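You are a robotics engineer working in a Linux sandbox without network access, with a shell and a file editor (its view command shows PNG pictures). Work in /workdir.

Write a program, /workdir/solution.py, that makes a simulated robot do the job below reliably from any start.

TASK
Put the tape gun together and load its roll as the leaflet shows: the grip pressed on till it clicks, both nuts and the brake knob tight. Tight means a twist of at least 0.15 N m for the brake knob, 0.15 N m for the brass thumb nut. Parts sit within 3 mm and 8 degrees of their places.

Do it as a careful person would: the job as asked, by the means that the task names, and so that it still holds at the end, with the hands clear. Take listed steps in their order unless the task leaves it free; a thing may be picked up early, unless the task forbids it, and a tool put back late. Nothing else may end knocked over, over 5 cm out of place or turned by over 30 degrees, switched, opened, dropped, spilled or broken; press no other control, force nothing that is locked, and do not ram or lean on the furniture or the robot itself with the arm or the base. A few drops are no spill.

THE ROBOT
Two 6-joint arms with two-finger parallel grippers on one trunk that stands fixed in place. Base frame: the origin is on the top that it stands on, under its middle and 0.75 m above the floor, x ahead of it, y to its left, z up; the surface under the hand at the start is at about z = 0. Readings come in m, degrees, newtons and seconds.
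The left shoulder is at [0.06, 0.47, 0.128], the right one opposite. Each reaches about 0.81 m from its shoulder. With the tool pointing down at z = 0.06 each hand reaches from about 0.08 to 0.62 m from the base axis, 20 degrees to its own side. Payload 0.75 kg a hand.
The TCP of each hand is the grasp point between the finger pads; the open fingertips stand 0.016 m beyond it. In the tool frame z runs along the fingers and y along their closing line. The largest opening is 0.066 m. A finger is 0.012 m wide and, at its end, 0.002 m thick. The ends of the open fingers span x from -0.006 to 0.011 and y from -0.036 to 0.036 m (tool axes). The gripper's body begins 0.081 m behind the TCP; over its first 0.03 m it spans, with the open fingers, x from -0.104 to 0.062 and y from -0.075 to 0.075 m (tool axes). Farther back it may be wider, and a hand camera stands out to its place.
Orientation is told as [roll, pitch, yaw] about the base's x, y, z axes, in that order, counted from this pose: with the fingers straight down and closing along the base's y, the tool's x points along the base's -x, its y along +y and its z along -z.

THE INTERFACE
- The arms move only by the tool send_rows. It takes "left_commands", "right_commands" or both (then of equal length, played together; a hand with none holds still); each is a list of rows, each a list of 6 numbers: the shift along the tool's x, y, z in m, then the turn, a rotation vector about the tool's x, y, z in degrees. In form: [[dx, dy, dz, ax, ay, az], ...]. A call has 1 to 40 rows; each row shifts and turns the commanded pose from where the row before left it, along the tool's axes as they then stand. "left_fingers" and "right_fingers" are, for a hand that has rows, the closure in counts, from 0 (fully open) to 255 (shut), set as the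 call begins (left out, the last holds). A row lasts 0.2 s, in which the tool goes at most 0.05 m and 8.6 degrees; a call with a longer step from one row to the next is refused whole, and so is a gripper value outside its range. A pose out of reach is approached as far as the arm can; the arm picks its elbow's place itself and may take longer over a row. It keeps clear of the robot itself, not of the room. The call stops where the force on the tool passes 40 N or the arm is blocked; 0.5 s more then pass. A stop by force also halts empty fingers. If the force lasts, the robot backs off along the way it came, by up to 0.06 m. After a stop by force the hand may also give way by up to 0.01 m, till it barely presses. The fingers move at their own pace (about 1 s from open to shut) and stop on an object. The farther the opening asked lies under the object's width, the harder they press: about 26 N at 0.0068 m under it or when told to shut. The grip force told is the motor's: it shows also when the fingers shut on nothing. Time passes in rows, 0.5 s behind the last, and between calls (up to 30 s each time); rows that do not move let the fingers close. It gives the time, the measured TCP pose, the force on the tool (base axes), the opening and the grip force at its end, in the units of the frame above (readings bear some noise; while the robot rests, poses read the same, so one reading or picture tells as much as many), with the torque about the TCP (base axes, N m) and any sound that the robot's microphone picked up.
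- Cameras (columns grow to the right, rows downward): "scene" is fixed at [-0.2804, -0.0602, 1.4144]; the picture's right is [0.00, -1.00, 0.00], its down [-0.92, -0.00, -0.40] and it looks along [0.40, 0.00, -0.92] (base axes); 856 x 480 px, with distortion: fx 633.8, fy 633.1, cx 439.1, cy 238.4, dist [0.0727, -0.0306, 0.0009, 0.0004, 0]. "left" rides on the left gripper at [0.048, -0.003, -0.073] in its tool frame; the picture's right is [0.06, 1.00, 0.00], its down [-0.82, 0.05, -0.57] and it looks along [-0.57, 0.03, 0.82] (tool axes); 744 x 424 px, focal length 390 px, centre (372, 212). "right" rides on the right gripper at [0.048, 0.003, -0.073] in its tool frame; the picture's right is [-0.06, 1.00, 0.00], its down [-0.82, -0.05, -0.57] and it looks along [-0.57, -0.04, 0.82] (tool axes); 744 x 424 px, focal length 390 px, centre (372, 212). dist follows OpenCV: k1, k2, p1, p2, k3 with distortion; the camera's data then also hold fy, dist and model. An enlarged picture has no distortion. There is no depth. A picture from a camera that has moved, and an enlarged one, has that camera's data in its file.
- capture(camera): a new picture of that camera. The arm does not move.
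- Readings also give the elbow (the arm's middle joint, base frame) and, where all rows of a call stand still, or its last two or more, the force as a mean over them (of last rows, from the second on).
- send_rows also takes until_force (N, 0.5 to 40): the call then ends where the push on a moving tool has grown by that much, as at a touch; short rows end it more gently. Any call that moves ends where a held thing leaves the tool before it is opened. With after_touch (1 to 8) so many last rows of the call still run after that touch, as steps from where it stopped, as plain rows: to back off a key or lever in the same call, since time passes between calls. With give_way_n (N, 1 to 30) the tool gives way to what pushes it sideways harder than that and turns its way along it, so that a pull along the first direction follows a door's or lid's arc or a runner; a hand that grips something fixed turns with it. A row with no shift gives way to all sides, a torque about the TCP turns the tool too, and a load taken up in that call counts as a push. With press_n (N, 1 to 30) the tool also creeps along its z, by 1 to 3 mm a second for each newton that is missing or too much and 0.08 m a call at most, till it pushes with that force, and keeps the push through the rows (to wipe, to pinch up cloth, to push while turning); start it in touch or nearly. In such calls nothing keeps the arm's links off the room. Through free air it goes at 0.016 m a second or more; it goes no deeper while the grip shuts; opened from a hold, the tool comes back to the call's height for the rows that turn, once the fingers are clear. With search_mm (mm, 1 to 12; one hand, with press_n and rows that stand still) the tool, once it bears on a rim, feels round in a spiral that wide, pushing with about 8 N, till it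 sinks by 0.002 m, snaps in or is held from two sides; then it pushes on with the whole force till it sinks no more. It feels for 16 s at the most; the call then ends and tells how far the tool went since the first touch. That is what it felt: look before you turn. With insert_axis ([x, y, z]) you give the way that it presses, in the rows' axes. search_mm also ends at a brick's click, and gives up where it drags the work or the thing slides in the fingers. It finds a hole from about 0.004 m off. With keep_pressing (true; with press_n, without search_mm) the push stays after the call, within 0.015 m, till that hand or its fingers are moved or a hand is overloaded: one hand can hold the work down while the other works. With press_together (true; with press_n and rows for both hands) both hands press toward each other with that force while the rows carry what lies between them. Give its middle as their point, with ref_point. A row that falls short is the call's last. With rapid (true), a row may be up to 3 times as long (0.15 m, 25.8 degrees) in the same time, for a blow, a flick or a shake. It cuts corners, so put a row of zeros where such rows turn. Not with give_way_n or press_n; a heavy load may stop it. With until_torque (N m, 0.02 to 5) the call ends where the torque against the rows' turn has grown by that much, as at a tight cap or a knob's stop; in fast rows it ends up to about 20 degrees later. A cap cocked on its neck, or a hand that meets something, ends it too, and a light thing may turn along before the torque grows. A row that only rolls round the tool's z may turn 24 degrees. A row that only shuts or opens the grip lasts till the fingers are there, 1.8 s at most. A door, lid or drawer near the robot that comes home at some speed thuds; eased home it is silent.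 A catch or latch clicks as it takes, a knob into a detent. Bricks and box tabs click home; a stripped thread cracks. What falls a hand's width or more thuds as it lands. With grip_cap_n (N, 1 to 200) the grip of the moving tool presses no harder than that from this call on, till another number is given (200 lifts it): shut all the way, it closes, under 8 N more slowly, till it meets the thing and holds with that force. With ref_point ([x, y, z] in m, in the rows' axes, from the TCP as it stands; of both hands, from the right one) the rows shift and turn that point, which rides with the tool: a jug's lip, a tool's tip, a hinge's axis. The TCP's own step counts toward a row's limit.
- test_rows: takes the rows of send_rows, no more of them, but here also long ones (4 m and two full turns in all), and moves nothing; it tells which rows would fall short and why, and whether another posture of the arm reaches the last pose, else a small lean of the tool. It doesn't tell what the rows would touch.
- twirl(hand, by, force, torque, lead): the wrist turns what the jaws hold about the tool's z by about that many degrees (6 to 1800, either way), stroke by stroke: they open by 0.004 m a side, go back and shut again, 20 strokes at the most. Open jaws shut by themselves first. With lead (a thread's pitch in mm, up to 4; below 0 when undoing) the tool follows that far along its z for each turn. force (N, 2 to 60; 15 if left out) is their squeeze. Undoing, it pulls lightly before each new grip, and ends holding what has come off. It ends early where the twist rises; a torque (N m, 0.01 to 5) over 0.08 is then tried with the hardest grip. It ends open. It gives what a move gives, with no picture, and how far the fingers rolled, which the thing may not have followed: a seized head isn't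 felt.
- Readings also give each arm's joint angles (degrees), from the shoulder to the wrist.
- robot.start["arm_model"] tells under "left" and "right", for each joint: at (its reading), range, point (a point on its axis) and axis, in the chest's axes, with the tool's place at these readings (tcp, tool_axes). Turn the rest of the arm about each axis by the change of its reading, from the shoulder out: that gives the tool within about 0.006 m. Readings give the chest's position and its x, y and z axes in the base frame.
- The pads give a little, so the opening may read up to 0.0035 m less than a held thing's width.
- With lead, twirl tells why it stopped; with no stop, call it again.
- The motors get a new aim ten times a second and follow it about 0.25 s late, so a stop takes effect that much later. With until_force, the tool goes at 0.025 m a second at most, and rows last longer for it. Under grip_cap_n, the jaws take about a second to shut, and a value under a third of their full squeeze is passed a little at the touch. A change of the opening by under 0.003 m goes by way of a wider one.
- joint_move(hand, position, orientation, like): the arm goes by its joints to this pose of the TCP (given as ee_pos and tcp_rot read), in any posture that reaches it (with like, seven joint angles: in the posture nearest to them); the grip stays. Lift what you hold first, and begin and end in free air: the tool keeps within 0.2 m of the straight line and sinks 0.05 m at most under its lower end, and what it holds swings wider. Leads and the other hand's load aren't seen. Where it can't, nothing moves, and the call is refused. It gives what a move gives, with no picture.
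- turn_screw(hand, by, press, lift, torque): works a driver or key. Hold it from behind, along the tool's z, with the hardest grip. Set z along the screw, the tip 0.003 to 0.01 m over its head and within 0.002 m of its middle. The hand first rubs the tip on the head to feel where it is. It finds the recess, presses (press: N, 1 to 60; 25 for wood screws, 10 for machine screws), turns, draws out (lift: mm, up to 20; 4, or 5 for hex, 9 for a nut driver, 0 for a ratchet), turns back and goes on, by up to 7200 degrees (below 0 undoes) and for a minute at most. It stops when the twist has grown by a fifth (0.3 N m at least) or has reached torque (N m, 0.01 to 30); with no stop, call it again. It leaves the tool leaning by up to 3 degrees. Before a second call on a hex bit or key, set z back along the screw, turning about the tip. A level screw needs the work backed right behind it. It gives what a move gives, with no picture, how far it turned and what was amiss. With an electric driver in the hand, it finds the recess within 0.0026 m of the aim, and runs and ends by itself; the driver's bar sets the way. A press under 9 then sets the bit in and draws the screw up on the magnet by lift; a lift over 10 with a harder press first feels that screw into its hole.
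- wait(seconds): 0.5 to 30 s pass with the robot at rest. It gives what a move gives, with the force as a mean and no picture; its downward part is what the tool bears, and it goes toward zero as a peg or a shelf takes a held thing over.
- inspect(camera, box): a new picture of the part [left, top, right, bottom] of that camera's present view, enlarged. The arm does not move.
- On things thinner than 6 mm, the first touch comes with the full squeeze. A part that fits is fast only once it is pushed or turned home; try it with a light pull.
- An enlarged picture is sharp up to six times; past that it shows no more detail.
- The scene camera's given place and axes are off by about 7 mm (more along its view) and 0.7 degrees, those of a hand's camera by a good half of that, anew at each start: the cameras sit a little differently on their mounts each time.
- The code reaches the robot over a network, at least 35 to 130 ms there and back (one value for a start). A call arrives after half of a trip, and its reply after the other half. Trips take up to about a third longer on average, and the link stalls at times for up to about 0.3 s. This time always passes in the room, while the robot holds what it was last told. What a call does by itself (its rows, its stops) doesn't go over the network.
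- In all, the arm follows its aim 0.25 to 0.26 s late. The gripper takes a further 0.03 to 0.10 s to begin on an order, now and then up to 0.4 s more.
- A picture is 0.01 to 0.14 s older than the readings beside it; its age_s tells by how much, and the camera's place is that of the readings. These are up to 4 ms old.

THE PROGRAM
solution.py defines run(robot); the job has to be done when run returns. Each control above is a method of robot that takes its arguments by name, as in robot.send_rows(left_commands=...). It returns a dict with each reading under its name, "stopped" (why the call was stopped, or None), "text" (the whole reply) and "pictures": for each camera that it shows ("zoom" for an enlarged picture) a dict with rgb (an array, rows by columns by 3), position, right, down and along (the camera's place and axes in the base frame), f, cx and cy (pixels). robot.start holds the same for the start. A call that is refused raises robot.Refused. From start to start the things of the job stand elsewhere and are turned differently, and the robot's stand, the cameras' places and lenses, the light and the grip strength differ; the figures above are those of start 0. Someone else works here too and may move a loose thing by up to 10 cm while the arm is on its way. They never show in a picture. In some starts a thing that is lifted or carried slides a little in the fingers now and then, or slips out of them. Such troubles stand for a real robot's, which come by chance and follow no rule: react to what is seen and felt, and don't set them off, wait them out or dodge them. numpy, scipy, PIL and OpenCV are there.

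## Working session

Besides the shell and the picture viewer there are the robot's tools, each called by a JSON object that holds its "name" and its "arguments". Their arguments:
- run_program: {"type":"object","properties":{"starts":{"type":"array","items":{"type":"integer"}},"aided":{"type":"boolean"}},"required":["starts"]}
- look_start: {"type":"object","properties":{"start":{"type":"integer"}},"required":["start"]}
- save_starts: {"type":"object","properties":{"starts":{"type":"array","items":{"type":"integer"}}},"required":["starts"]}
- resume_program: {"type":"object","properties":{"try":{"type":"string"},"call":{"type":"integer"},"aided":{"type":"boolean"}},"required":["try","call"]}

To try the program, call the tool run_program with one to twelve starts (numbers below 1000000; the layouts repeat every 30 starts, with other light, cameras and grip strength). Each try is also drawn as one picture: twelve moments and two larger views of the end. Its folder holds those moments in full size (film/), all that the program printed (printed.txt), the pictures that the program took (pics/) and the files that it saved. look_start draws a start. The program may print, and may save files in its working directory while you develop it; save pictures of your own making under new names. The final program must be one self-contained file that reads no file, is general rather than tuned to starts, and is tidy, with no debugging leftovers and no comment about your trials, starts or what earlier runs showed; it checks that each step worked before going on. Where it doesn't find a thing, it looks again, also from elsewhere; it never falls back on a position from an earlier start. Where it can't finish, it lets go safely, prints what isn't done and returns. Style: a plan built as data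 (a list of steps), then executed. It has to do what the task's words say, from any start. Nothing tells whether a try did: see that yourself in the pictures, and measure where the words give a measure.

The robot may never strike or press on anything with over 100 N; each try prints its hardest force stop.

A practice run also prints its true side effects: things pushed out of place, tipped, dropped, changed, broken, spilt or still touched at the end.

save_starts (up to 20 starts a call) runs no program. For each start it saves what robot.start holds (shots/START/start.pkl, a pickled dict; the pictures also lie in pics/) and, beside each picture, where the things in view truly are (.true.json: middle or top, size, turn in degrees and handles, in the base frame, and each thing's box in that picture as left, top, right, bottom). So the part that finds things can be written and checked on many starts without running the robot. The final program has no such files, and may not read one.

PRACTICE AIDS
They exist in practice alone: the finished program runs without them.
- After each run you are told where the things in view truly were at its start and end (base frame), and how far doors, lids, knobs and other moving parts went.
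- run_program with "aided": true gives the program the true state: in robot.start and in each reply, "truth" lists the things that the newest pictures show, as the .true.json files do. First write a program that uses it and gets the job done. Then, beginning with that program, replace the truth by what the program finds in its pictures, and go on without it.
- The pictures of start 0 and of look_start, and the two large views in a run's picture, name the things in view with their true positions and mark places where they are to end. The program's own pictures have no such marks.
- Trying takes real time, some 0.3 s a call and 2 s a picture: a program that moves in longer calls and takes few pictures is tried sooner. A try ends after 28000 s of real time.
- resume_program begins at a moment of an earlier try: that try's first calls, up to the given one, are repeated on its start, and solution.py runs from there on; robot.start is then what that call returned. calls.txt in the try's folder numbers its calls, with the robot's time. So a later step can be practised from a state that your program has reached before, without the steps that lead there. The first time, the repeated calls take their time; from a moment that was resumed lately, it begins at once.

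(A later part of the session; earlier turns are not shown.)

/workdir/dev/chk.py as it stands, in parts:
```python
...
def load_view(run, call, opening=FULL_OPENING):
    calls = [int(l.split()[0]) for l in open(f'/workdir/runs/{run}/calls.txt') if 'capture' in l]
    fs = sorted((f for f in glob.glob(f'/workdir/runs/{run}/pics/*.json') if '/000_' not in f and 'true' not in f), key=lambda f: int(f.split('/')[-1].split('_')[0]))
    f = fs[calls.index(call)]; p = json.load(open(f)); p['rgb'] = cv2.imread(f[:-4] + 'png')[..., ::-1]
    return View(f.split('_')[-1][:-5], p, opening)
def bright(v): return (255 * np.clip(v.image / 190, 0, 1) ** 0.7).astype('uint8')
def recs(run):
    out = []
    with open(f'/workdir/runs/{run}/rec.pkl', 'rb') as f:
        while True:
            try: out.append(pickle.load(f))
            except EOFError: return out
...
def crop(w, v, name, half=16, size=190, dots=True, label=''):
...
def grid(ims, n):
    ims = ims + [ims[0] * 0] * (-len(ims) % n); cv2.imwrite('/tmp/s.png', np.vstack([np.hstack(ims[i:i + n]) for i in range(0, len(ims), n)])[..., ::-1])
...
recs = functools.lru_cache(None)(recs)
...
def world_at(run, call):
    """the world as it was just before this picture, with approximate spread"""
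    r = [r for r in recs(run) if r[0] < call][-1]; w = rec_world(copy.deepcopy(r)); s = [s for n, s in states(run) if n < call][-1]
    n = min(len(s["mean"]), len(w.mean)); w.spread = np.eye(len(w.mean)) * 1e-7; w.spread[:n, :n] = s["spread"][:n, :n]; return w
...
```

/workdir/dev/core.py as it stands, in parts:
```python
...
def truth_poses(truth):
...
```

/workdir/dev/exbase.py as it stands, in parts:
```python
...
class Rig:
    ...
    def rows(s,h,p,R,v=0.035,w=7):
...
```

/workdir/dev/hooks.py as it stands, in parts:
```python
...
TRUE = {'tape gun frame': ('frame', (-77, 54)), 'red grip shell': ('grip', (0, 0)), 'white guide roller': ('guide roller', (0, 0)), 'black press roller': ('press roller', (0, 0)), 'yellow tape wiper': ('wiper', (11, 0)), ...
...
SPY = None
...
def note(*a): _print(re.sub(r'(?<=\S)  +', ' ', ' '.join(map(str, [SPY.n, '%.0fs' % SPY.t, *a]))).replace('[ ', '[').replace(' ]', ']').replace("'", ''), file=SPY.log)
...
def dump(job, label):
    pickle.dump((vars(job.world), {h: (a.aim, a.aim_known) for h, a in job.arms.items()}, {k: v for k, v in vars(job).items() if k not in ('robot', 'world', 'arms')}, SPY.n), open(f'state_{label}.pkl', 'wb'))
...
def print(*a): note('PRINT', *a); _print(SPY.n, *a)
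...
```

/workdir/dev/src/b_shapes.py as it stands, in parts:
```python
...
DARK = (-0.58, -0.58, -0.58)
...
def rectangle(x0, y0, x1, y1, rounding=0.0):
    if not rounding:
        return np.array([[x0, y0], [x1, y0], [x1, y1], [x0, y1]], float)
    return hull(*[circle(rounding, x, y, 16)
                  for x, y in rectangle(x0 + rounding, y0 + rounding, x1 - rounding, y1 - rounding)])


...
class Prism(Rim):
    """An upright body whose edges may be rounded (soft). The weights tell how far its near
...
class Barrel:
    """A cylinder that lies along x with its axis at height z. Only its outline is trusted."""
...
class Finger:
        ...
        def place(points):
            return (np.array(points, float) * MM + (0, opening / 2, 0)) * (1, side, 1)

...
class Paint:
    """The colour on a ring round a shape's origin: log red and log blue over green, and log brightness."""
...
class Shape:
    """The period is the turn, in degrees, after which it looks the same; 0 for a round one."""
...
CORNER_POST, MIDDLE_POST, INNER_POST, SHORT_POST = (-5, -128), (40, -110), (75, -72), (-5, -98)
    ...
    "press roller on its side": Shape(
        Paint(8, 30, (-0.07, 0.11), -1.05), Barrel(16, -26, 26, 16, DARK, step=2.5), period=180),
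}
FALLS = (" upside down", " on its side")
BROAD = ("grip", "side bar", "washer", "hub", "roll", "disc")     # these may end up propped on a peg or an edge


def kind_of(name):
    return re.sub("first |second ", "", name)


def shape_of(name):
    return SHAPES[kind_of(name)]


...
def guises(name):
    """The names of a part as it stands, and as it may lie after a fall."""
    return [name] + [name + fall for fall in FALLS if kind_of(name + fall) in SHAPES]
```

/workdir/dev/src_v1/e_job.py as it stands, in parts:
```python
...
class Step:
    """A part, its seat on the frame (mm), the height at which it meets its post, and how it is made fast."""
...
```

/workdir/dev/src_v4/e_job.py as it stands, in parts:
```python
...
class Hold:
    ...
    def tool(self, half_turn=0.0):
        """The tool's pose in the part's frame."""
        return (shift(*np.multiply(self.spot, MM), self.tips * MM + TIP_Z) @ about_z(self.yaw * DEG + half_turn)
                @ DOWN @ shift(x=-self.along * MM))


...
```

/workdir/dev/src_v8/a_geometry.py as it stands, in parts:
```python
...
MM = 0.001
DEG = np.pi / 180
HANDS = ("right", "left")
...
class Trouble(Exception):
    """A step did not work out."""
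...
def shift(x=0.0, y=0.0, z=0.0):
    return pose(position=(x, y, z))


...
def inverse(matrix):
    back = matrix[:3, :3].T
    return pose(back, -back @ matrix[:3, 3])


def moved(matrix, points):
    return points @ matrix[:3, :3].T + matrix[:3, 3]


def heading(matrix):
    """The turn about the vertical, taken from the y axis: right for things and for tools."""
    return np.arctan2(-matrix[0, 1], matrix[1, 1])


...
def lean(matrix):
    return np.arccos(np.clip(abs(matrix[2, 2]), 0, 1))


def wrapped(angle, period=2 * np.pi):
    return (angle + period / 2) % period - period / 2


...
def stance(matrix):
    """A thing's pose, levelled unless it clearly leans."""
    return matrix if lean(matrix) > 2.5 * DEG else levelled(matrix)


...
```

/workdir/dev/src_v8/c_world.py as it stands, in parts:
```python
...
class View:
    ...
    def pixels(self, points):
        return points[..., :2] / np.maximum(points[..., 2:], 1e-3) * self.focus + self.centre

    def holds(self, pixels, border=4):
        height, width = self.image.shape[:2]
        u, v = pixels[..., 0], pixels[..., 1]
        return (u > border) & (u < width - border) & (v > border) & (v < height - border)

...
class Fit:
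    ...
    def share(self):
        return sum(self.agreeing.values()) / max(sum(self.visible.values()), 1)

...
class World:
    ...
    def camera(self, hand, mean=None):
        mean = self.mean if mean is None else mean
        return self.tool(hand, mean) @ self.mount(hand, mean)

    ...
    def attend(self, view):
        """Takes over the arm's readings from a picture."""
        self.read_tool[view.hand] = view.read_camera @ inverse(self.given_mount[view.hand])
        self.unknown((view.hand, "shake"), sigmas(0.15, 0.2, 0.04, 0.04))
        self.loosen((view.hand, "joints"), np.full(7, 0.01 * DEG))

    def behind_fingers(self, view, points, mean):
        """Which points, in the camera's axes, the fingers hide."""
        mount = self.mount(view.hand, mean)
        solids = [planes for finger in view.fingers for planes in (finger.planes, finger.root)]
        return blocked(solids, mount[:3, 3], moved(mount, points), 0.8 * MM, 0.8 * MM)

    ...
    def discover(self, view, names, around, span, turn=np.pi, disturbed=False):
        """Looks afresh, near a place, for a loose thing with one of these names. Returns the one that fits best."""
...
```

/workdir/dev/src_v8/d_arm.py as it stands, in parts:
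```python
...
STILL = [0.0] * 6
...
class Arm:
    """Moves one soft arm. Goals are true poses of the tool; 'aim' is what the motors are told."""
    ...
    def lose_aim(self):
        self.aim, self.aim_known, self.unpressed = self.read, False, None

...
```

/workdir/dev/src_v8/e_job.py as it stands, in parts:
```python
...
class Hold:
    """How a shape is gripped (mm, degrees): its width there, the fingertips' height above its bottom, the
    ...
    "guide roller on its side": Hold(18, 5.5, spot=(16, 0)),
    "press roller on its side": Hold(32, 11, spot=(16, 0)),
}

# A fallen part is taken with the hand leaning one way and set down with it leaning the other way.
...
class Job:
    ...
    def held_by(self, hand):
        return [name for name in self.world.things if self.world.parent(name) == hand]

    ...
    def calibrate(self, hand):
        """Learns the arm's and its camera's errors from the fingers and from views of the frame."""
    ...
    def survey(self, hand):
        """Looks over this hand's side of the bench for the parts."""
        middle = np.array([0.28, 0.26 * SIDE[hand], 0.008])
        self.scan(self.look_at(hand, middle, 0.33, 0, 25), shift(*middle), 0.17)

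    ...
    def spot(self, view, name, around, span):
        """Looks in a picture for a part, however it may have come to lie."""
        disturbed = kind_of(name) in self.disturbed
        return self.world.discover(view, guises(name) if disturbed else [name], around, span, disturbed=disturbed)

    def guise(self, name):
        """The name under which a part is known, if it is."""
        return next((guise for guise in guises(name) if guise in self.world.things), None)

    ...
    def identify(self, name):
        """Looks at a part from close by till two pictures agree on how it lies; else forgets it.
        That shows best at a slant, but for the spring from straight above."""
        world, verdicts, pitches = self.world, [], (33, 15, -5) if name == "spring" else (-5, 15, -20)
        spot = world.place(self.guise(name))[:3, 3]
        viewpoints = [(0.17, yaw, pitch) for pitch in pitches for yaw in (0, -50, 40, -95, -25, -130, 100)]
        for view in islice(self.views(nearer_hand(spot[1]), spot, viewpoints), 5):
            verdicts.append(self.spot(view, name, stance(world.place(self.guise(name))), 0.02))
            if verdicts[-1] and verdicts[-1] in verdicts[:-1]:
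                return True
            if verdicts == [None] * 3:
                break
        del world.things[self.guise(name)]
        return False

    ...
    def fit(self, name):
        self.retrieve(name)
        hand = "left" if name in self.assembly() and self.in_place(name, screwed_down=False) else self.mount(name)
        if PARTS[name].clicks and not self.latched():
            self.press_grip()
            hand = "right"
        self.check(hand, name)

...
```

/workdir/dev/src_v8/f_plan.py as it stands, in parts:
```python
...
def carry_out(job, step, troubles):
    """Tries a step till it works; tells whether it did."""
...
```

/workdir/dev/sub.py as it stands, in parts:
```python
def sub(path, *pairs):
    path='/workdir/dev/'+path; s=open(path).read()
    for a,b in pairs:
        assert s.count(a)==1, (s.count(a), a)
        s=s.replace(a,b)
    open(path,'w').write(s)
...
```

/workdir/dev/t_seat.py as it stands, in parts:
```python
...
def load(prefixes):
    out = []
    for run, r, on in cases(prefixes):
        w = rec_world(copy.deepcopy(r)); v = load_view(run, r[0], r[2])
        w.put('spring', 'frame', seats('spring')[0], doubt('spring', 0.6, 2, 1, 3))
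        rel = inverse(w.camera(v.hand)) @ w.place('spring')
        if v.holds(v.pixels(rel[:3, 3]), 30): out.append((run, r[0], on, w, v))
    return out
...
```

View /tmp/s.png

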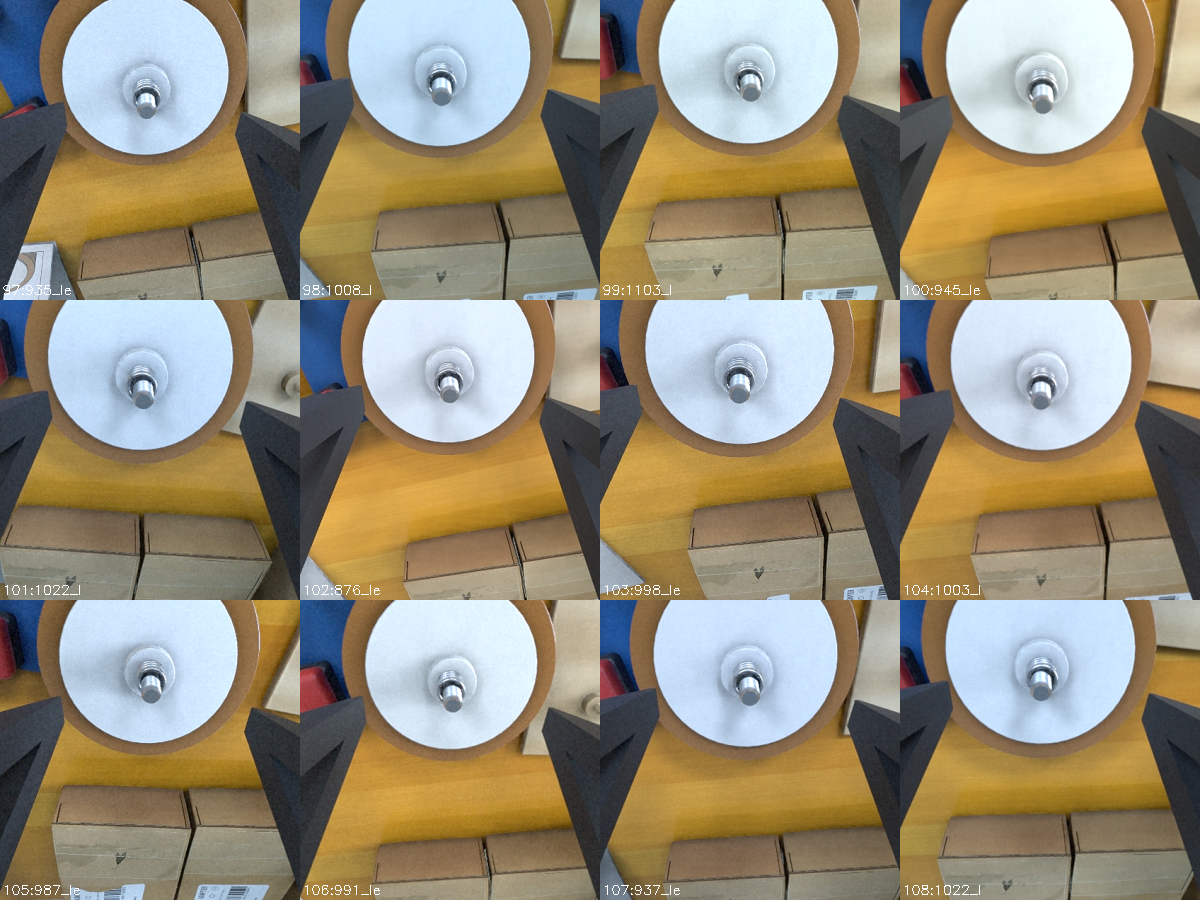

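```bash
cd /workdir; grep -h "SNUG" runs/033_start88/log.txt | cut -c1-220; cat > /tmp/y.py <<'EOF'
exec(open('/workdir/dev/chk.py').read())
for run in [r for r in sorted(os.listdir('/workdir/runs')) if r[:3] in ('028','032','033')]:
    try: R=recs(run)
    except Exception: continue
    fr=None; last={}
    for r in R:
        T=r[5] or []
        f=[t for t in T if t['name']=='tape gun frame']
        if not f: continue
        F=truth_poses(f)['frame']
        for t in T:
            if t['name'] in ('brass thumb nut','brake knob') and t['centre'][2]>0.06:
                p=(inverse(F)@np.r_[t['centre'],1])[:2]*1e3
                k='knob' if 'knob' in t['name'] else 'inner' if p[0]>35 else 'corner'
                last[k]=(round(wrapped(t['yaw']-f[0]['yaw'],360)),t['foot_top_z'][0])
    print(run,last)
EOF
python3 /tmp/y.py
```

```text
460 690s SNUG first nut net 0.23 friction 0.03
627 965s SNUG second nut net 0.24 friction 0.03
1166 1740s SNUG knob net 0.24 friction 0.02
028_start54 {'inner': (-5, 0.063), 'corner': (-5, 0.063), 'knob': (-24, 0.083)}
028_start55 {'inner': (-20, 0.063), 'corner': (-16, 0.063), 'knob': (-28, 0.083)}
028_start56 {}
028_start57 {'inner': (-9, 0.063), 'corner': (-42, 0.061)}
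028_start58 {'inner': (-15, 0.063), 'corner': (-19, 0.063), 'knob': (-25, 0.083)}
028_start59 {}
028_start60 {'inner': (-6, 0.063), 'corner': (-5, 0.063), 'knob': (-27, 0.083)}
028_start61 {'inner': (-20, 0.063), 'corner': (-19, 0.063), 'knob': (-25, 0.083)}
028_start62 {'inner': (-6, 0.063), 'corner': (52, 0.063)}
028_start63 {'inner': (-23, 0.063), 'corner': (-21, 0.063), 'knob': (-26, 0.083)}
028_start64 {'inner': (-9, 0.063), 'corner': (-5, 0.063), 'knob': (-24, 0.083)}
028_start65 {'inner': (-2, 0.063), 'corner': (-4, 0.063), 'knob': (-26, 0.083)}
032_start67 {'inner': (-24, 0.063), 'corner': (-35, 0.063), 'knob': (-30, 0.083)}
032_start72 {'inner': (-23, 0.063), 'corner': (-38, 0.063), 'knob': (-26, 0.083)}
032_start75 {'inner': (-25, 0.063), 'corner': (-23, 0.063), 'knob': (-27, 0.083)}
032_start78 {'inner': (-16, 0.063), 'corner': (-19, 0.063), 'knob': (-26, 0.083)}
032_start79 {'inner': (-11, 0.063), 'corner': (-7, 0.063)}
032_start80 {'inner': (-3, 0.063), 'corner': (-7, 0.063), 'knob': (-30, 0.083)}
032_start81 {'inner': (-20, 0.063), 'corner': (7, 0.063), 'knob': (-26, 0.083)}
032_start82 {'inner': (-20, 0.063), 'corner': (-19, 0.063), 'knob': (-25, 0.083)}
032_start83 {'inner': (-20, 0.063), 'corner': (-21, 0.063), 'knob': (-26, 0.083)}
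032_start84 {'inner': (-5, 0.063), 'corner': (-5, 0.063), 'knob': (-25, 0.083)}
032_start85 {'inner': (-19, 0.063), 'corner': (-20, 0.063)}
032_start86 {'inner': (-24, 0.063), 'corner': (-21, 0.063), 'knob': (-24, 0.083)}
033_start79 {'inner': (-8, 0.063), 'corner': (-6, 0.063), 'knob': (-28, 0.083)}
033_start85 {'inner': (-20, 0.063), 'corner': (-79, 0.063), 'knob': (-27, 0.083)}
033_start87 {'inner': (-8, 0.063), 'corner': (-3, 0.063), 'knob': (-28, 0.083)}
033_start88 {'inner': (-18, 0.063), 'corner': (-21, 0.063), 'knob': (-25, 0.083)}
033_start89 {'inner': (-20, 0.063), 'corner': (-20, 0.063), 'knob': (-26, 0.083)}
033_start90 {'inner': (-4, 0.063), 'corner': (-8, 0.063), 'knob': (-25, 0.083)}
033_start91 {'inner': (-19, 0.063), 'corner': (-23, 0.063), 'knob': (-28, 0.083)}
033_start92 {'inner': (-5, 0.063), 'corner': (-3, 0.063), 'knob': (-25, 0.083)}
033_start93 {'inner': (-23, 0.063), 'corner': (-23, 0.063)}
033_start94 {'inner': (-9, 0.063), 'corner': (-6, 0.063), 'knob': (-27, 0.083)}
033_start95 {'inner': (-6, 0.063), 'corner': (-2, 0.063), 'knob': (-25, 0.083)}
033_start96 {'inner': (-23, 0.063), 'corner': (-21, 0.063), 'knob': (-26, 0.083)}
```

```bash
cd /workdir; cat > /tmp/y2.py <<'EOF'
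exec(open('/workdir/dev/chk.py').read())
def trace(run,which):
    out=[]
    for r in recs(run):
        T=r[5] or []
        f=[t for t in T if t['name']=='tape gun frame']
        if not f: continue
        F=truth_poses(f)['frame']
        for t in T:
            if t['name'] in ('brass thumb nut','brake knob') and t['centre'][2]>0.06:
                p=(inverse(F)@np.r_[t['centre'],1])[:2]*1e3
                k='knob' if 'knob' in t['name'] else 'inner' if p[0]>35 else 'corner'
                e=(round(wrapped(t['yaw']-f[0]['yaw'],360)),round(t['foot_top_z'][0]*1e3))
                if k==which and (not out or abs(out[-1][1][0]-e[0])>1 or out[-1][1][1]!=e[1]): out.append((r[0],e))
    return out
for run,which in (('032_start81','corner'),('033_start85','corner'),('028_start62','corner'),('032_start72','corner'),('033_start87','corner'),('033_start88','corner'),('033_start87','inner'),('033_start88','inner')):
    print(run,which,trace(run,which)[-9:]); print('   ',[l.strip()[:70] for l in open(f'/workdir/runs/{run}/log.txt') if 'SNUG' in l and 'nut' in l])
EOF
python3 /tmp/y2.py; grep -n "SNUG" -B3 -A3 dev/hooks.py | cut -c1-220; python3 - <<'EOF'
import json,glob
f=sorted(glob.glob('/workdir/shots/*/pics/*scene*.true.json'))[0]
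for t in json.load(open(f)) if isinstance(json.load(open(f)),list) else json.load(open(f))['things']:
    if 'nut' in t['name'] or 'knob' in t['name'] or 'frame' in t['name']: print(t)
EOF
```

```text
032_start81 corner [(632, (165, 68)), (664, (-118, 68)), (669, (-45, 67)), (674, (35, 66)), (679, (111, 65)), (684, (-171, 64)), (689, (-93, 64)), (701, (16, 63)), (721, (6, 63))]
    ['509 730s SNUG first nut net 0.02 friction 0.05', '556 819s SNUG first nut net 0.22 friction 0.04', '711 1076s SNUG second nut net 0.22 friction 0.04']
033_start85 corner [(581, (19, 68)), (586, (95, 67)), (591, (173, 67)), (600, (-112, 66)), (605, (-34, 65)), (612, (41, 64)), (617, (122, 63)), (629, (-65, 63)), (656, (-79, 63))]
    ['466 747s SNUG first nut net 0.01 friction 0.04', '494 785s SNUG first nut net 0.21 friction 0.04', '646 1052s SNUG second nut net 0.21 friction 0.05']
028_start62 corner [(847, (-21, 92)), (849, (33, 94)), (851, (33, 91)), (871, (-173, 63)), (900, (-95, 63)), (948, (-15, 63)), (1001, (-18, 63)), (1023, (-24, 63)), (1085, (51, 63))]
    ['505 817s SNUG first nut net 0.25 friction 0.01']
032_start72 corner [(529, (16, 68)), (536, (96, 67)), (541, (171, 67)), (546, (-108, 66)), (551, (-30, 65)), (556, (46, 64)), (561, (125, 63)), (569, (-28, 63)), (589, (-38, 63))]
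    ['440 663s SNUG first nut net 0.23 friction 0.04', '579 881s SNUG second nut net 0.22 friction 0.04']
033_start87 corner [(579, (-179, 68)), (608, (-100, 68)), (619, (-24, 67)), (627, (54, 66)), (635, (130, 65)), (641, (-153, 65)), (646, (-76, 64)), (654, (7, 63)), (673, (-4, 63))]
    ['487 747s SNUG first nut net 0.23 friction 0.05', '663 1033s SNUG second nut net 0.22 friction 0.03']
033_start88 corner [(543, (151, 68)), (571, (-132, 68)), (578, (-57, 67)), (583, (23, 66)), (591, (98, 65)), (596, (175, 64)), (601, (-109, 64)), (612, (-5, 63)), (637, (-21, 63))]
    ['460 690s SNUG first nut net 0.23 friction 0.03', '627 965s SNUG second nut net 0.24 friction 0.03']
033_start87 inner [(414, (26, 68)), (425, (104, 67)), (435, (178, 66)), (440, (-102, 66)), (451, (-27, 65)), (456, (51, 64)), (461, (126, 63)), (472, (8, 63)), (497, (-9, 63))]
    ['487 747s SNUG first nut net 0.23 friction 0.05', '663 1033s SNUG second nut net 0.22 friction 0.03']
033_start88 inner [(402, (12, 68)), (412, (90, 67)), (419, (166, 66)), (424, (-119, 66)), (429, (-42, 65)), (434, (34, 64)), (443, (114, 63)), (451, (-13, 63)), (470, (-18, 63))]
    ['460 690s SNUG first nut net 0.23 friction 0.03', '627 965s SNUG second nut net 0.24 friction 0.03']
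52-wrap(World, 'discover', after_find)
53-wrap(World, 'find', lambda self, r, *a, **k: r or note('  find FAILED'))
54-wrap(Arm, 'roll', lambda self, r, angle, *a, **k: note('  roll %.0f of %.0f wrist %.0f twist %.2f' % (r / DEG, angle / DEG, self.wrist() / DEG, self.twist()), 'F', np.array(self.reply[self.hand + '_ft_force']), 'w', r
55:wrap(Job, 'snug_up', lambda self, r, name, friction: (note('SNUG', name, 'net %.2f friction %.2f' % (r, friction)), REPORT.append('%s twist %.2f' % (name, r))))
56-wrap(Job, 'lower', lambda self, r, hand, name, seat: note('LOWERED', name, 'height %.1f' % (r / MM)))
57-wrap(Arm, 'shake', lambda self, r, aim: VERBOSE and note('  shake'))
58-REPORT = []
{'name': 'tape gun frame', 'centre': [0.26, 0.008, 0.048], 'size': [0.222, 0.176, 0.096], 'yaw': -99.0, 'tilt': 0, 'foot_top_z': [0.0, 0.096], 'box': [366, 230, 464, 302]}
{'name': 'brake knob', 'centre': [0.197, -0.275, 0.016], 'size': [0.034, 0.034, 0.016], 'yaw': -91.0, 'tilt': 0, 'foot_top_z': [0.008, 0.024], 'box': [527, 289, 542, 306]}
{'name': 'brass thumb nut', 'centre': [0.201, -0.168, 0.015], 'size': [0.024, 0.024, 0.013], 'yaw': -91.0, 'tilt': 0, 'foot_top_z': [0.008, 0.021], 'box': [482, 290, 494, 301]}
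{'name': 'brass thumb nut', 'centre': [0.2, -0.218, 0.015], 'size': [0.024, 0.024, 0.013], 'yaw': -91.0, 'tilt': 0, 'foot_top_z': [0.008, 0.021], 'box': [504, 290, 515, 301]}
```

```bash
cd /workdir; cat > /tmp/y3.py <<'EOF'
exec(open('/workdir/dev/chk.py').read())
res=[]
for run in [r for r in sorted(os.listdir('/workdir/runs')) if r[:3] in ('032','033')]:
    tr={}
    for r in recs(run):
        T=r[5] or []
        f=[t for t in T if t['name']=='tape gun frame']
        if not f: continue
        F=truth_poses(f)['frame']
        for t in T:
            if t['name']=='brass thumb nut' and t['centre'][2]>0.06:
                p=(inverse(F)@np.r_[t['centre'],1])[:2]*1e3
                for k,q in (('inner',INNER_POST),('corner',CORNER_POST)):
                    if np.linalg.norm(p-q)<8: tr.setdefault(k,[]).append((round(wrapped(t['yaw']-f[0]['yaw'],360)),t['foot_top_z'][0]))
    for k,v in tr.items():
        before=[y for y,z in v if z>0.076]
        if before: res.append((before[-1],v[-1][0],round(wrapped(v[-1][0]-before[-1],360))))
print('angle over the stud, end angle, difference'); print(sorted(res))
EOF
python3 /tmp/y3.py
cat > /tmp/y4.py <<'EOF'
import glob,json,numpy as np
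for s in (98,100,103,106):
    fs=sorted((f for f in glob.glob(f'/workdir/runs/035_start{s}/pics/*right.json')),key=lambda f:int(f.split('/')[-1].split('_')[0]))
    o=[]
    for f in fs:
        n=int(f.split('/')[-1].split('_')[0]); p=json.load(open(f))
        if 250<n<720: o.append(f"{n}:({p['position'][0]*1e3:.0f},{p['position'][1]*1e3:.0f},{p['position'][2]*1e3:.0f}) {np.degrees(np.arctan2(p['right'][1],p['right'][0])):.0f}")
    print(s,'  '.join(o))
EOF
python3 /tmp/y4.py
```

```text
angle over the stud, end angle, difference
[(-15, -35, -20), (-14, -38, -24), (-3, -25, -22), (-3, -23, -20), (-3, -23, -20), (-2, -24, -22), (-2, -23, -21), (-2, -23, -21), (-1, -23, -22), (-1, -21, -20), (-1, -20, -19), (-1, -19, -18), (0, -24, -24), (0, -23, -23), (0, -21, -21), (0, -21, -21), (0, -20, -20), (0, -20, -20), (0, -19, -19), (1, -79, -80), (1, -21, -22), (1, -20, -21), (1, -20, -21), (1, -19, -20), (2, -20, -22), (2, -19, -21), (2, -16, -18), (3, -20, -23), (4, -18, -22), (12, -11, -23), (12, -8, -20), (13, -9, -22), (14, -5, -19), (14, -4, -18), (15, -8, -23), (15, -8, -23), (15, -7, -22), (15, -7, -22), (15, -6, -21), (15, -6, -21), (15, -5, -20), (15, -5, -20), (15, -3, -18), (15, -3, -18), (18, -6, -24), (19, -2, -21), (20, -3, -23), (30, 7, -23)]
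98 315:(261,-181,147) 29  317:(258,-176,129) 28  322:(255,-179,112) 28  332:(256,-179,143) 28  335:(199,75,193) 30  338:(213,60,182) 30  361:(214,60,183) 30  363:(149,-166,151) 67  365:(145,-166,126) 68  371:(144,-166,106) 67  376:(144,-169,137) 68  379:(204,5,194) 71  382:(229,1,188) 72  403:(271,33,194) 4  406:(364,-113,179) -3  523:(150,-215,151) 68  525:(146,-221,125) 67  531:(144,-219,106) 67  536:(145,-219,140) 68  539:(175,82,193) 72  541:(175,84,172) 71  554:(174,82,191) 72  577:(175,82,184) 72  598:(210,111,213) 12  600:(364,-112,179) -3
100 318:(247,-178,147) 29  320:(247,-172,128) 28  324:(246,-175,111) 28  336:(245,-176,139) 28  340:(164,95,186) 28  343:(176,77,178) 27  363:(177,78,178) 27  365:(134,-213,150) 68  367:(133,-211,122) 68  373:(132,-211,103) 68  378:(132,-214,136) 68  382:(282,6,189) -82  384:(282,10,178) -82  406:(227,50,190) 8  409:(320,-105,175) -6  510:(133,-160,148) 68  512:(132,-162,122) 68  517:(132,-161,104) 68  526:(131,-163,135) 68  529:(138,99,188) 69  531:(136,102,168) 69  547:(136,99,179) 69  562:(166,127,206) 17  564:(324,-101,175) -6
103 253:(304,-335,136) 87  262:(305,-335,168) 86  338:(253,-172,145) 32  340:(251,-171,128) 31  344:(248,-173,111) 31  353:(249,-174,142) 31  356:(200,77,190) 30  359:(215,58,180) 29  381:(216,58,180) 30  384:(144,-209,152) 70  386:(138,-214,124) 70  392:(138,-213,103) 70  396:(136,-217,142) 70  399:(229,0,194) 70  401:(229,2,183) 70  425:(271,32,195) 2  428:(352,-116,177) -4  532:(142,-160,148) 70  534:(138,-164,124) 70  540:(136,-163,104) 69  545:(135,-166,135) 69  602:(352,-118,174) -3
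106 257:(297,-342,135) 81  267:(295,-342,168) 81  338:(253,-180,145) 26  340:(254,-175,130) 25  345:(251,-178,113) 25  354:(251,-178,142) 25  357:(166,70,191) 29  359:(166,75,189) 29  385:(166,75,182) 29  387:(140,-213,150) 66  389:(137,-214,123) 67  395:(136,-214,105) 67  403:(136,-217,138) 67  406:(195,33,191) 41  408:(195,37,186) 41  433:(218,48,195) 11  435:(314,-102,177) -4  543:(141,-162,149) 66  545:(139,-164,126) 66  552:(139,-164,105) 67  556:(137,-168,138) 66  559:(125,94,194) 71  561:(123,97,173) 71  580:(123,95,186) 71  603:(151,123,213) 19  605:(315,-99,177) -4
```

```bash
cd /workdir; for s in 0 3 6 9; do grep "wiper" runs/034_start$s/log.txt | grep "PRINT\|DROP" | cut -c1-120; done; cat > /tmp/w.py <<'EOF'
exec(open('/workdir/dev/chk.py').read())
ims=[]
for s in (0,3,6,9):
    run=f'034_start{s}'; L=open(f'/workdir/runs/{run}/log.txt').read().split('\n')
    d=[int(l.split()[0]) for l in L if 'DROP wiper' in l][-1]; e=[l for l in L if 'wiper FAILED' in l][0]
    c=np.array(eval(e.split('FAILED')[1])[0][1]); got=[]
    for call in [int(l.split()[0]) for l in open(f'/workdir/runs/{run}/calls.txt') if 'capture' in l and int(l.split()[0])>d][:25]:
        v=load_view(run,call); w=world_at(run,call); w.attend(v); p=moved(inverse(w.camera(v.hand)),c[None]); px=v.pixels(p)[0]
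        if v.holds(px,50) and not w.behind_fingers(v,p,w.mean)[0]:
            k=220/(0.11*v.focus/p[0,2]); im=cv2.warpAffine(bright(v),np.array([[k,0,110-k*px[0]],[0,k,110-k*px[1]]]),(220,220),flags=cv2.INTER_CUBIC)
            cv2.putText(im,f'{s}:{call}',(2,214),0,0.45,(255,255,255),1); got.append(im)
    ims+=(got+[np.zeros((220,220,3),'uint8')]*4)[:4]
    print([t for r in recs(run) if r[0]>d for t in (r[5] or []) if 'wiper' in t['name']][-1:])
grid(ims,4)
EOF
python3 /tmp/w.py
```

```text
523 801s DROP wiper [242.3 -146. 104.6]
525 804s PRINT wiper: dropped
560 849s DROP wiper [173.1 -34.7 132.8]
562 851s PRINT wiper: dropped
646 1057s PRINT wiper: the wiper is nowhere to be seen
731 1262s PRINT wiper: the wiper is nowhere to be seen
731 1262s PRINT wiper FAILED [(115, [0.145, -0.093, 0.029])]
262 395s DROP wiper [267.4 -207.9 101.4]
264 397s PRINT wiper: dropped
342 579s PRINT wiper: the wiper is nowhere to be seen
415 748s PRINT wiper: the wiper is nowhere to be seen
488 922s PRINT wiper: the wiper is nowhere to be seen
488 922s PRINT wiper FAILED [(73, [0.225, -0.228, 0.036])]
400 599s DROP wiper [207.1 -69.7 137.6]
402 601s PRINT wiper: dropped
490 819s PRINT wiper: the wiper is nowhere to be seen
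579 1046s PRINT wiper: the wiper is nowhere to be seen
678 1292s PRINT wiper: the wiper is nowhere to be seen
678 1292s PRINT wiper FAILED [(90, [0.212, -0.106, 0.019])]
502 753s DROP wiper [283.8 -155.6 153.4]
504 755s PRINT wiper: dropped
580 934s PRINT wiper: the wiper is nowhere to be seen
657 1115s PRINT wiper: the wiper is nowhere to be seen
734 1288s PRINT wiper: the wiper is nowhere to be seen
734 1288s PRINT wiper FAILED []
[{'name': 'yellow tape wiper', 'centre': [0.145, -0.093, 0.029], 'size': [0.038, 0.05, 0.052], 'yaw': 82.0, 'tilt': 115, 'foot_top_z': [0.0, 0.057]}]
[{'name': 'yellow tape wiper', 'centre': [0.225, -0.228, 0.036], 'size': [0.038, 0.05, 0.052], 'yaw': 162.0, 'tilt': 73, 'foot_top_z': [0.008, 0.064]}]
[{'name': 'yellow tape wiper', 'centre': [0.212, -0.106, 0.019], 'size': [0.038, 0.05, 0.052], 'yaw': -96.0, 'tilt': 90, 'foot_top_z': [0.0, 0.039]}]Traceback (most recent call last):
  File "/tmp/w.py", line 6, in <module>
    c=np.array(eval(e.split('FAILED')[1])[0][1]); got=[]
               ~~~~~~~~~~~~~~~~~~~~~~~~~~^^^
IndexError: list index out of range
```

```bash
cd /workdir; sed -i 's/for s in (0,3,6,9):/for s in (0,3,6):/' /tmp/w.py; python3 /tmp/w.py >/dev/null; python3 - <<'EOF'
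exec(open('/workdir/dev/chk.py').read())
print([ (r[0],t) for r in recs('034_start9') if r[0]>502 for t in (r[5] or []) if 'wiper' in t['name']][:2])
print([ (r[0],t) for r in recs('034_start0') if 523<r[0]<560 for t in (r[5] or []) if 'wiper' in t['name']][:1])
EOF
```

```text
[]
[(533, {'name': 'yellow tape wiper', 'centre': [0.237, -0.137, 0.034], 'size': [0.038, 0.05, 0.052], 'yaw': -99.0, 'tilt': 0, 'foot_top_z': [0.008, 0.06]})]
```

View /tmp/s.png

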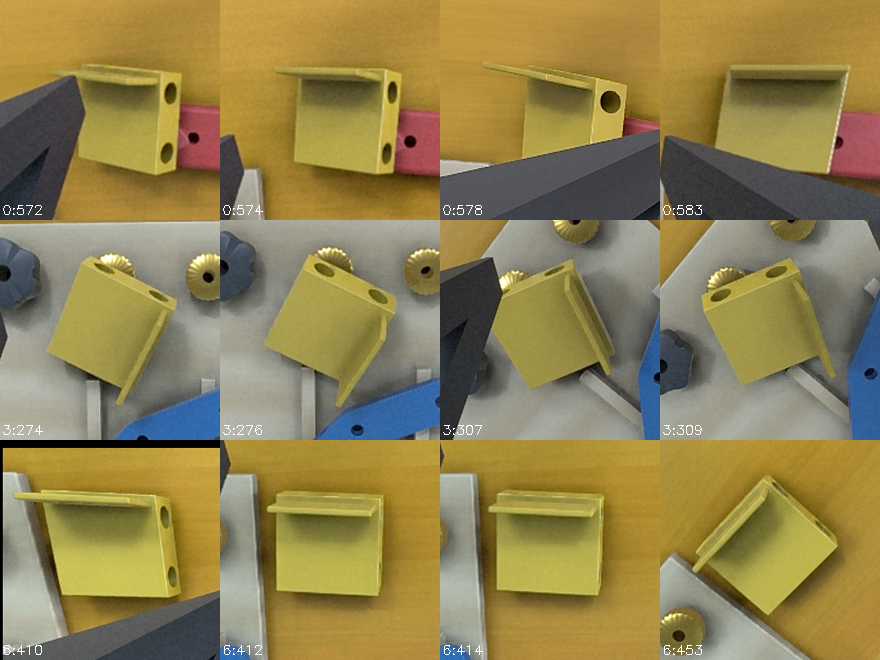

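```bash
cd /workdir; cat > /tmp/e.py <<'EOF'
exec(open('/workdir/dev/sub.py').read())
sub('src/b_shapes.py',('''Barrel(16, -26, 26, 16, DARK, step=2.5), period=180),
''','''Barrel(16, -26, 26, 16, DARK, step=2.5), period=180),
    "wiper on its side": Shape(
        Paint(12, 16.6, (0.2, -1.05), -0.1),
        Prism(rectangle(-26.1, -24.8, 26.1, 24.8), 0, 16.6, step=2.5, soft=0.3, crease=0.5, foot=0.7),
        Prism(rectangle(-23.6, -21.8, 23.7, -19.5), 16.3, 38, step=2.5, foot=0), period=360),
'''),('''BROAD = ("grip", "side bar", "washer", "hub", "roll", "disc")     # these may end up propped on a peg or an edge''','''# These may end up propped on a peg or an edge.
BROAD = ("grip", "wiper on its side", "side bar", "washer", "hub", "roll", "disc")'''))
sub('src/e_job.py',('''    "press roller on its side": Hold(32, 11, spot=(16, 0)),
''','''    "press roller on its side": Hold(32, 11, spot=(16, 0)),
    "wiper on its side": Hold(49.6, 5, spot=(14, 0)),
'''))
EOF
python3 /tmp/e.py; grep -n "def stance" -A8 dev/src/a_geometry.py; cat > /tmp/w2.py <<'EOF'
exec(open('/workdir/dev/chk.py').read())
ims=[]
for s,calls,c in ((0,(572,574,578,583),(0.145,-0.093)),(3,(274,276,307,309),(0.225,-0.228)),(6,(410,412,414,453),(0.212,-0.106))):
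    run=f'034_start{s}'
    for call in calls:
        v=load_view(run,call); w=world_at(run,call); w.attend(v); w.things.pop('wiper',None); t=time.time()
        g=w.discover(v,guises('wiper'),shift(c[0]+0.03,c[1]-0.02,0.008),0.14,disturbed=True)
        if g:
            f=w.fit(v,[g],3); P=w.place(g); print(s,call,g,round(f.share(),2),round(f.visible[g]),np.round(P[:3,3]*1e3),round(lean(P)/DEG),round(heading(P)/DEG),round(time.time()-t,1)); ims.append(crop(w,v,g,half=50,size=300,label=f'{s}:{call}'))
        else: print(s,call,None,round(time.time()-t,1)); ims.append(np.zeros((300,300,3),'uint8'))
grid(ims,4)
EOF
python3 /tmp/w2.py
```

```text
96:def stance(matrix):
97-    """A thing's pose, levelled unless it clearly leans."""
98-    return matrix if lean(matrix) > 2.5 * DEG else levelled(matrix)
99-
100-
101-def between(a, b, share):
102-    turned = a[:3, :3] @ cv2.Rodrigues(rotation_vector(inverse(a) @ b) * share)[0]
103-    return pose(turned, a[:3, 3] + share * (b[:3, 3] - a[:3, 3]))
104-
0 572 wiper on its side 0.75 118 [151. -87.   5.] 1 171 4.9
0 574 wiper on its side 0.77 112 [150. -85.   5.] 0 -8 4.9
0 578 None 3.0
0 583 wiper on its side 0.94 69 [153. -88.  19.] 20 173 3.7
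3 274 wiper on its side 0.97 130 [ 221. -228.   17.] 15 150 4.9
3 276 wiper on its side 0.99 117 [ 220. -228.   19.] 19 150 4.1
3 307 None 4.0
3 309 wiper on its side 1.0 129 [ 221. -228.   18.] 19 150 3.6
6 410 wiper on its side 0.95 113 [ 209. -109.   -7.] 4 -6 2.3
6 412 wiper on its side 0.96 134 [ 210. -107.    2.] 0 -95 4.2
6 414 wiper on its side 0.97 134 [ 210. -107.    1.] 0 -96 4.2
6 453 wiper on its side 0.91 134 [ 210. -107.    2.] 0 -96 3.3
```

View /tmp/s.png

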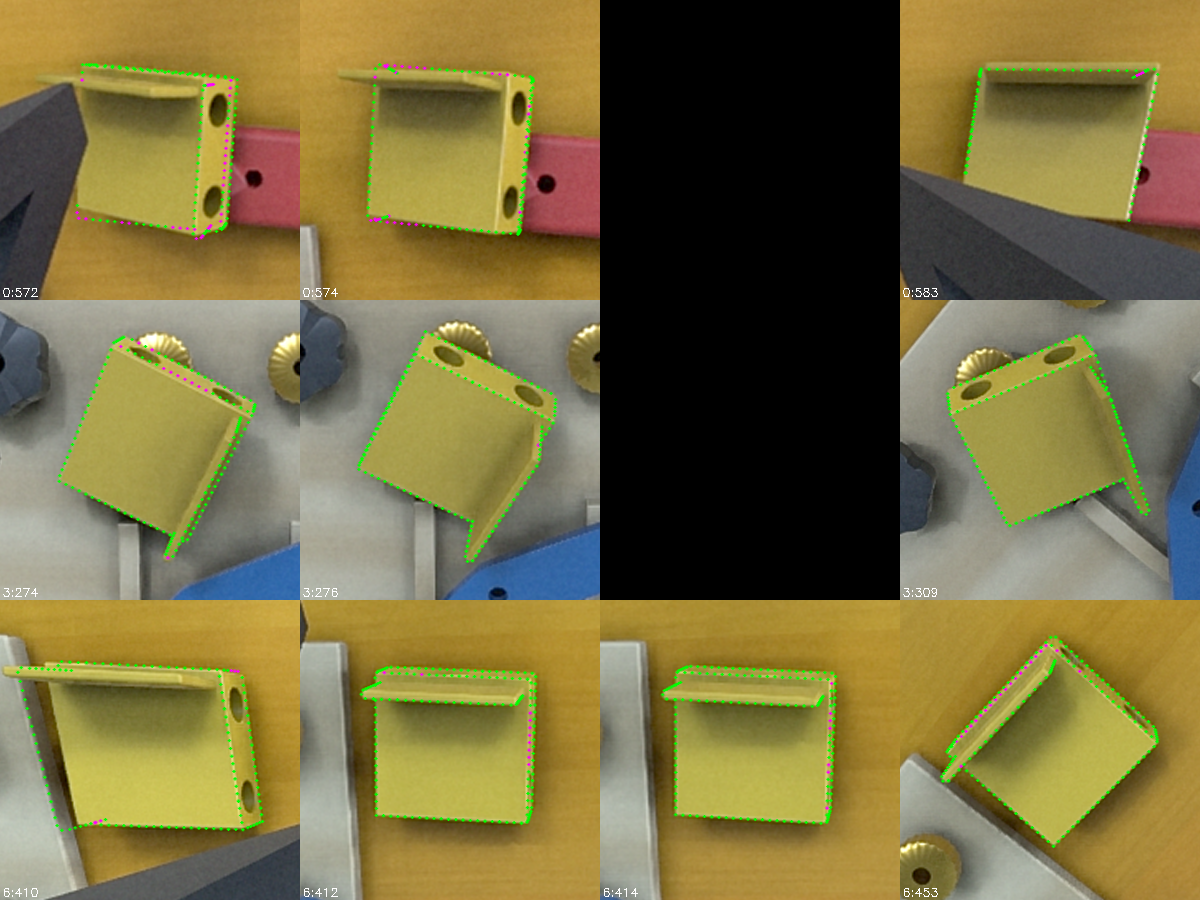

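```bash
cd /workdir; grep -n "def wrapped" -A4 dev/src/a_geometry.py; cat > /tmp/e.py <<'EOF'
exec(open('/workdir/dev/sub.py').read())
sub('src/e_job.py',('''            verdicts.append(self.spot(view, name, stance(world.place(self.guise(name))), 0.02))
            if verdicts[-1] and verdicts[-1] in verdicts[:-1]:
                return True
            if verdicts == [None] * 3:
                break
''','''            found = self.spot(view, name, stance(world.place(self.guise(name))), 0.02)
            turn = heading(world.place(found))
            if found and any(other == found and abs(wrapped(turn - before, shape_of(found).period or DEG)) < 30 * DEG
                             for other, before in verdicts):
                return True
            verdicts.append((found, turn))
            if [other for other, _ in verdicts] == [None] * 3:
                break
'''))
EOF
python3 /tmp/e.py; cat /tmp/keys | cut -c1-300; cat > dev/x/drop2.py <<'EOF'

DROPS = {}
def custom(job):
    global TRIES
    TRIES = 5
    rng = np.random.default_rng(int(abs(SPY.start['right_ee_pos'][0] * 1e4 + SPY.start['left_ee_pos'][1] * 1e5)))
    send = Arm.send
    def dropping(self, rows, opening=None, **options):
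        held = job.held_by(self.hand)
        if held and DROPS.get(held[0], 0) > 0 and len(rows) >= 8 and np.abs(np.array(rows)[:, :2]).sum() > 0.06:
            DROPS[held[0]] -= 1
            send(self, rows[:int(rng.uniform(0.2, 0.8) * (len(rows) - 2))] + [STILL], opening, **options)
            note('DROP', held[0], self.tool()[:3, 3] / MM)
            send(self, [STILL], self.opening + 10 * MM); send(self, [STILL], 0)
            for arm in self.arms.values(): arm.lose_aim()
            raise Trouble('dropped')
        return send(self, rows, opening, **options)
    Arm.send = dropping
    for hand in HANDS: job.calibrate(hand); job.survey(hand)
    for name in GROUP:
        DROPS[name] = 1; dump(job, name[:2]); note('STEP', name)
        ok = carry_out(job, Step(name, Job.fit, name), (Trouble, SPY.Refused)); DROPS[name] = 0
        print(name, 'OK' if ok else 'FAILED', [(t.get('tilt'), t['centre']) for t in SPY.truth or [] if t['name'] in TRUE and TRUE[t['name']][0] == kind_of(name)])
        if not ok: break
EOF
python3 dev/build.py dev "GROUP=['wiper']" dev/x/drop2.py
```

```text
84:def wrapped(angle, period=2 * np.pi):
85-    return (angle + period / 2) % period - period / 2
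86-
87-
88-def upright(position, yaw):
KEYS=[([0.3097, -0.1715, 0.2475], 0, 0), ([0.3101, -0.1723, 0.2779], 1, 1), ([0.3544, -0.223, 0.2474], 2, 2), ([0.3068, -0.1773, 0.28], 0, 3), ([0.3082, -0.1759, 0.2479], 1, 4), ([0.3514, -0.2275, 0.248], 2, 5), ([0.3073, -0.1763, 0.2476], 0, 6), ([0.3034, -0.183, 0.2476], 1, 7), ([0.3117, -0.168, 0
2058 lines
```

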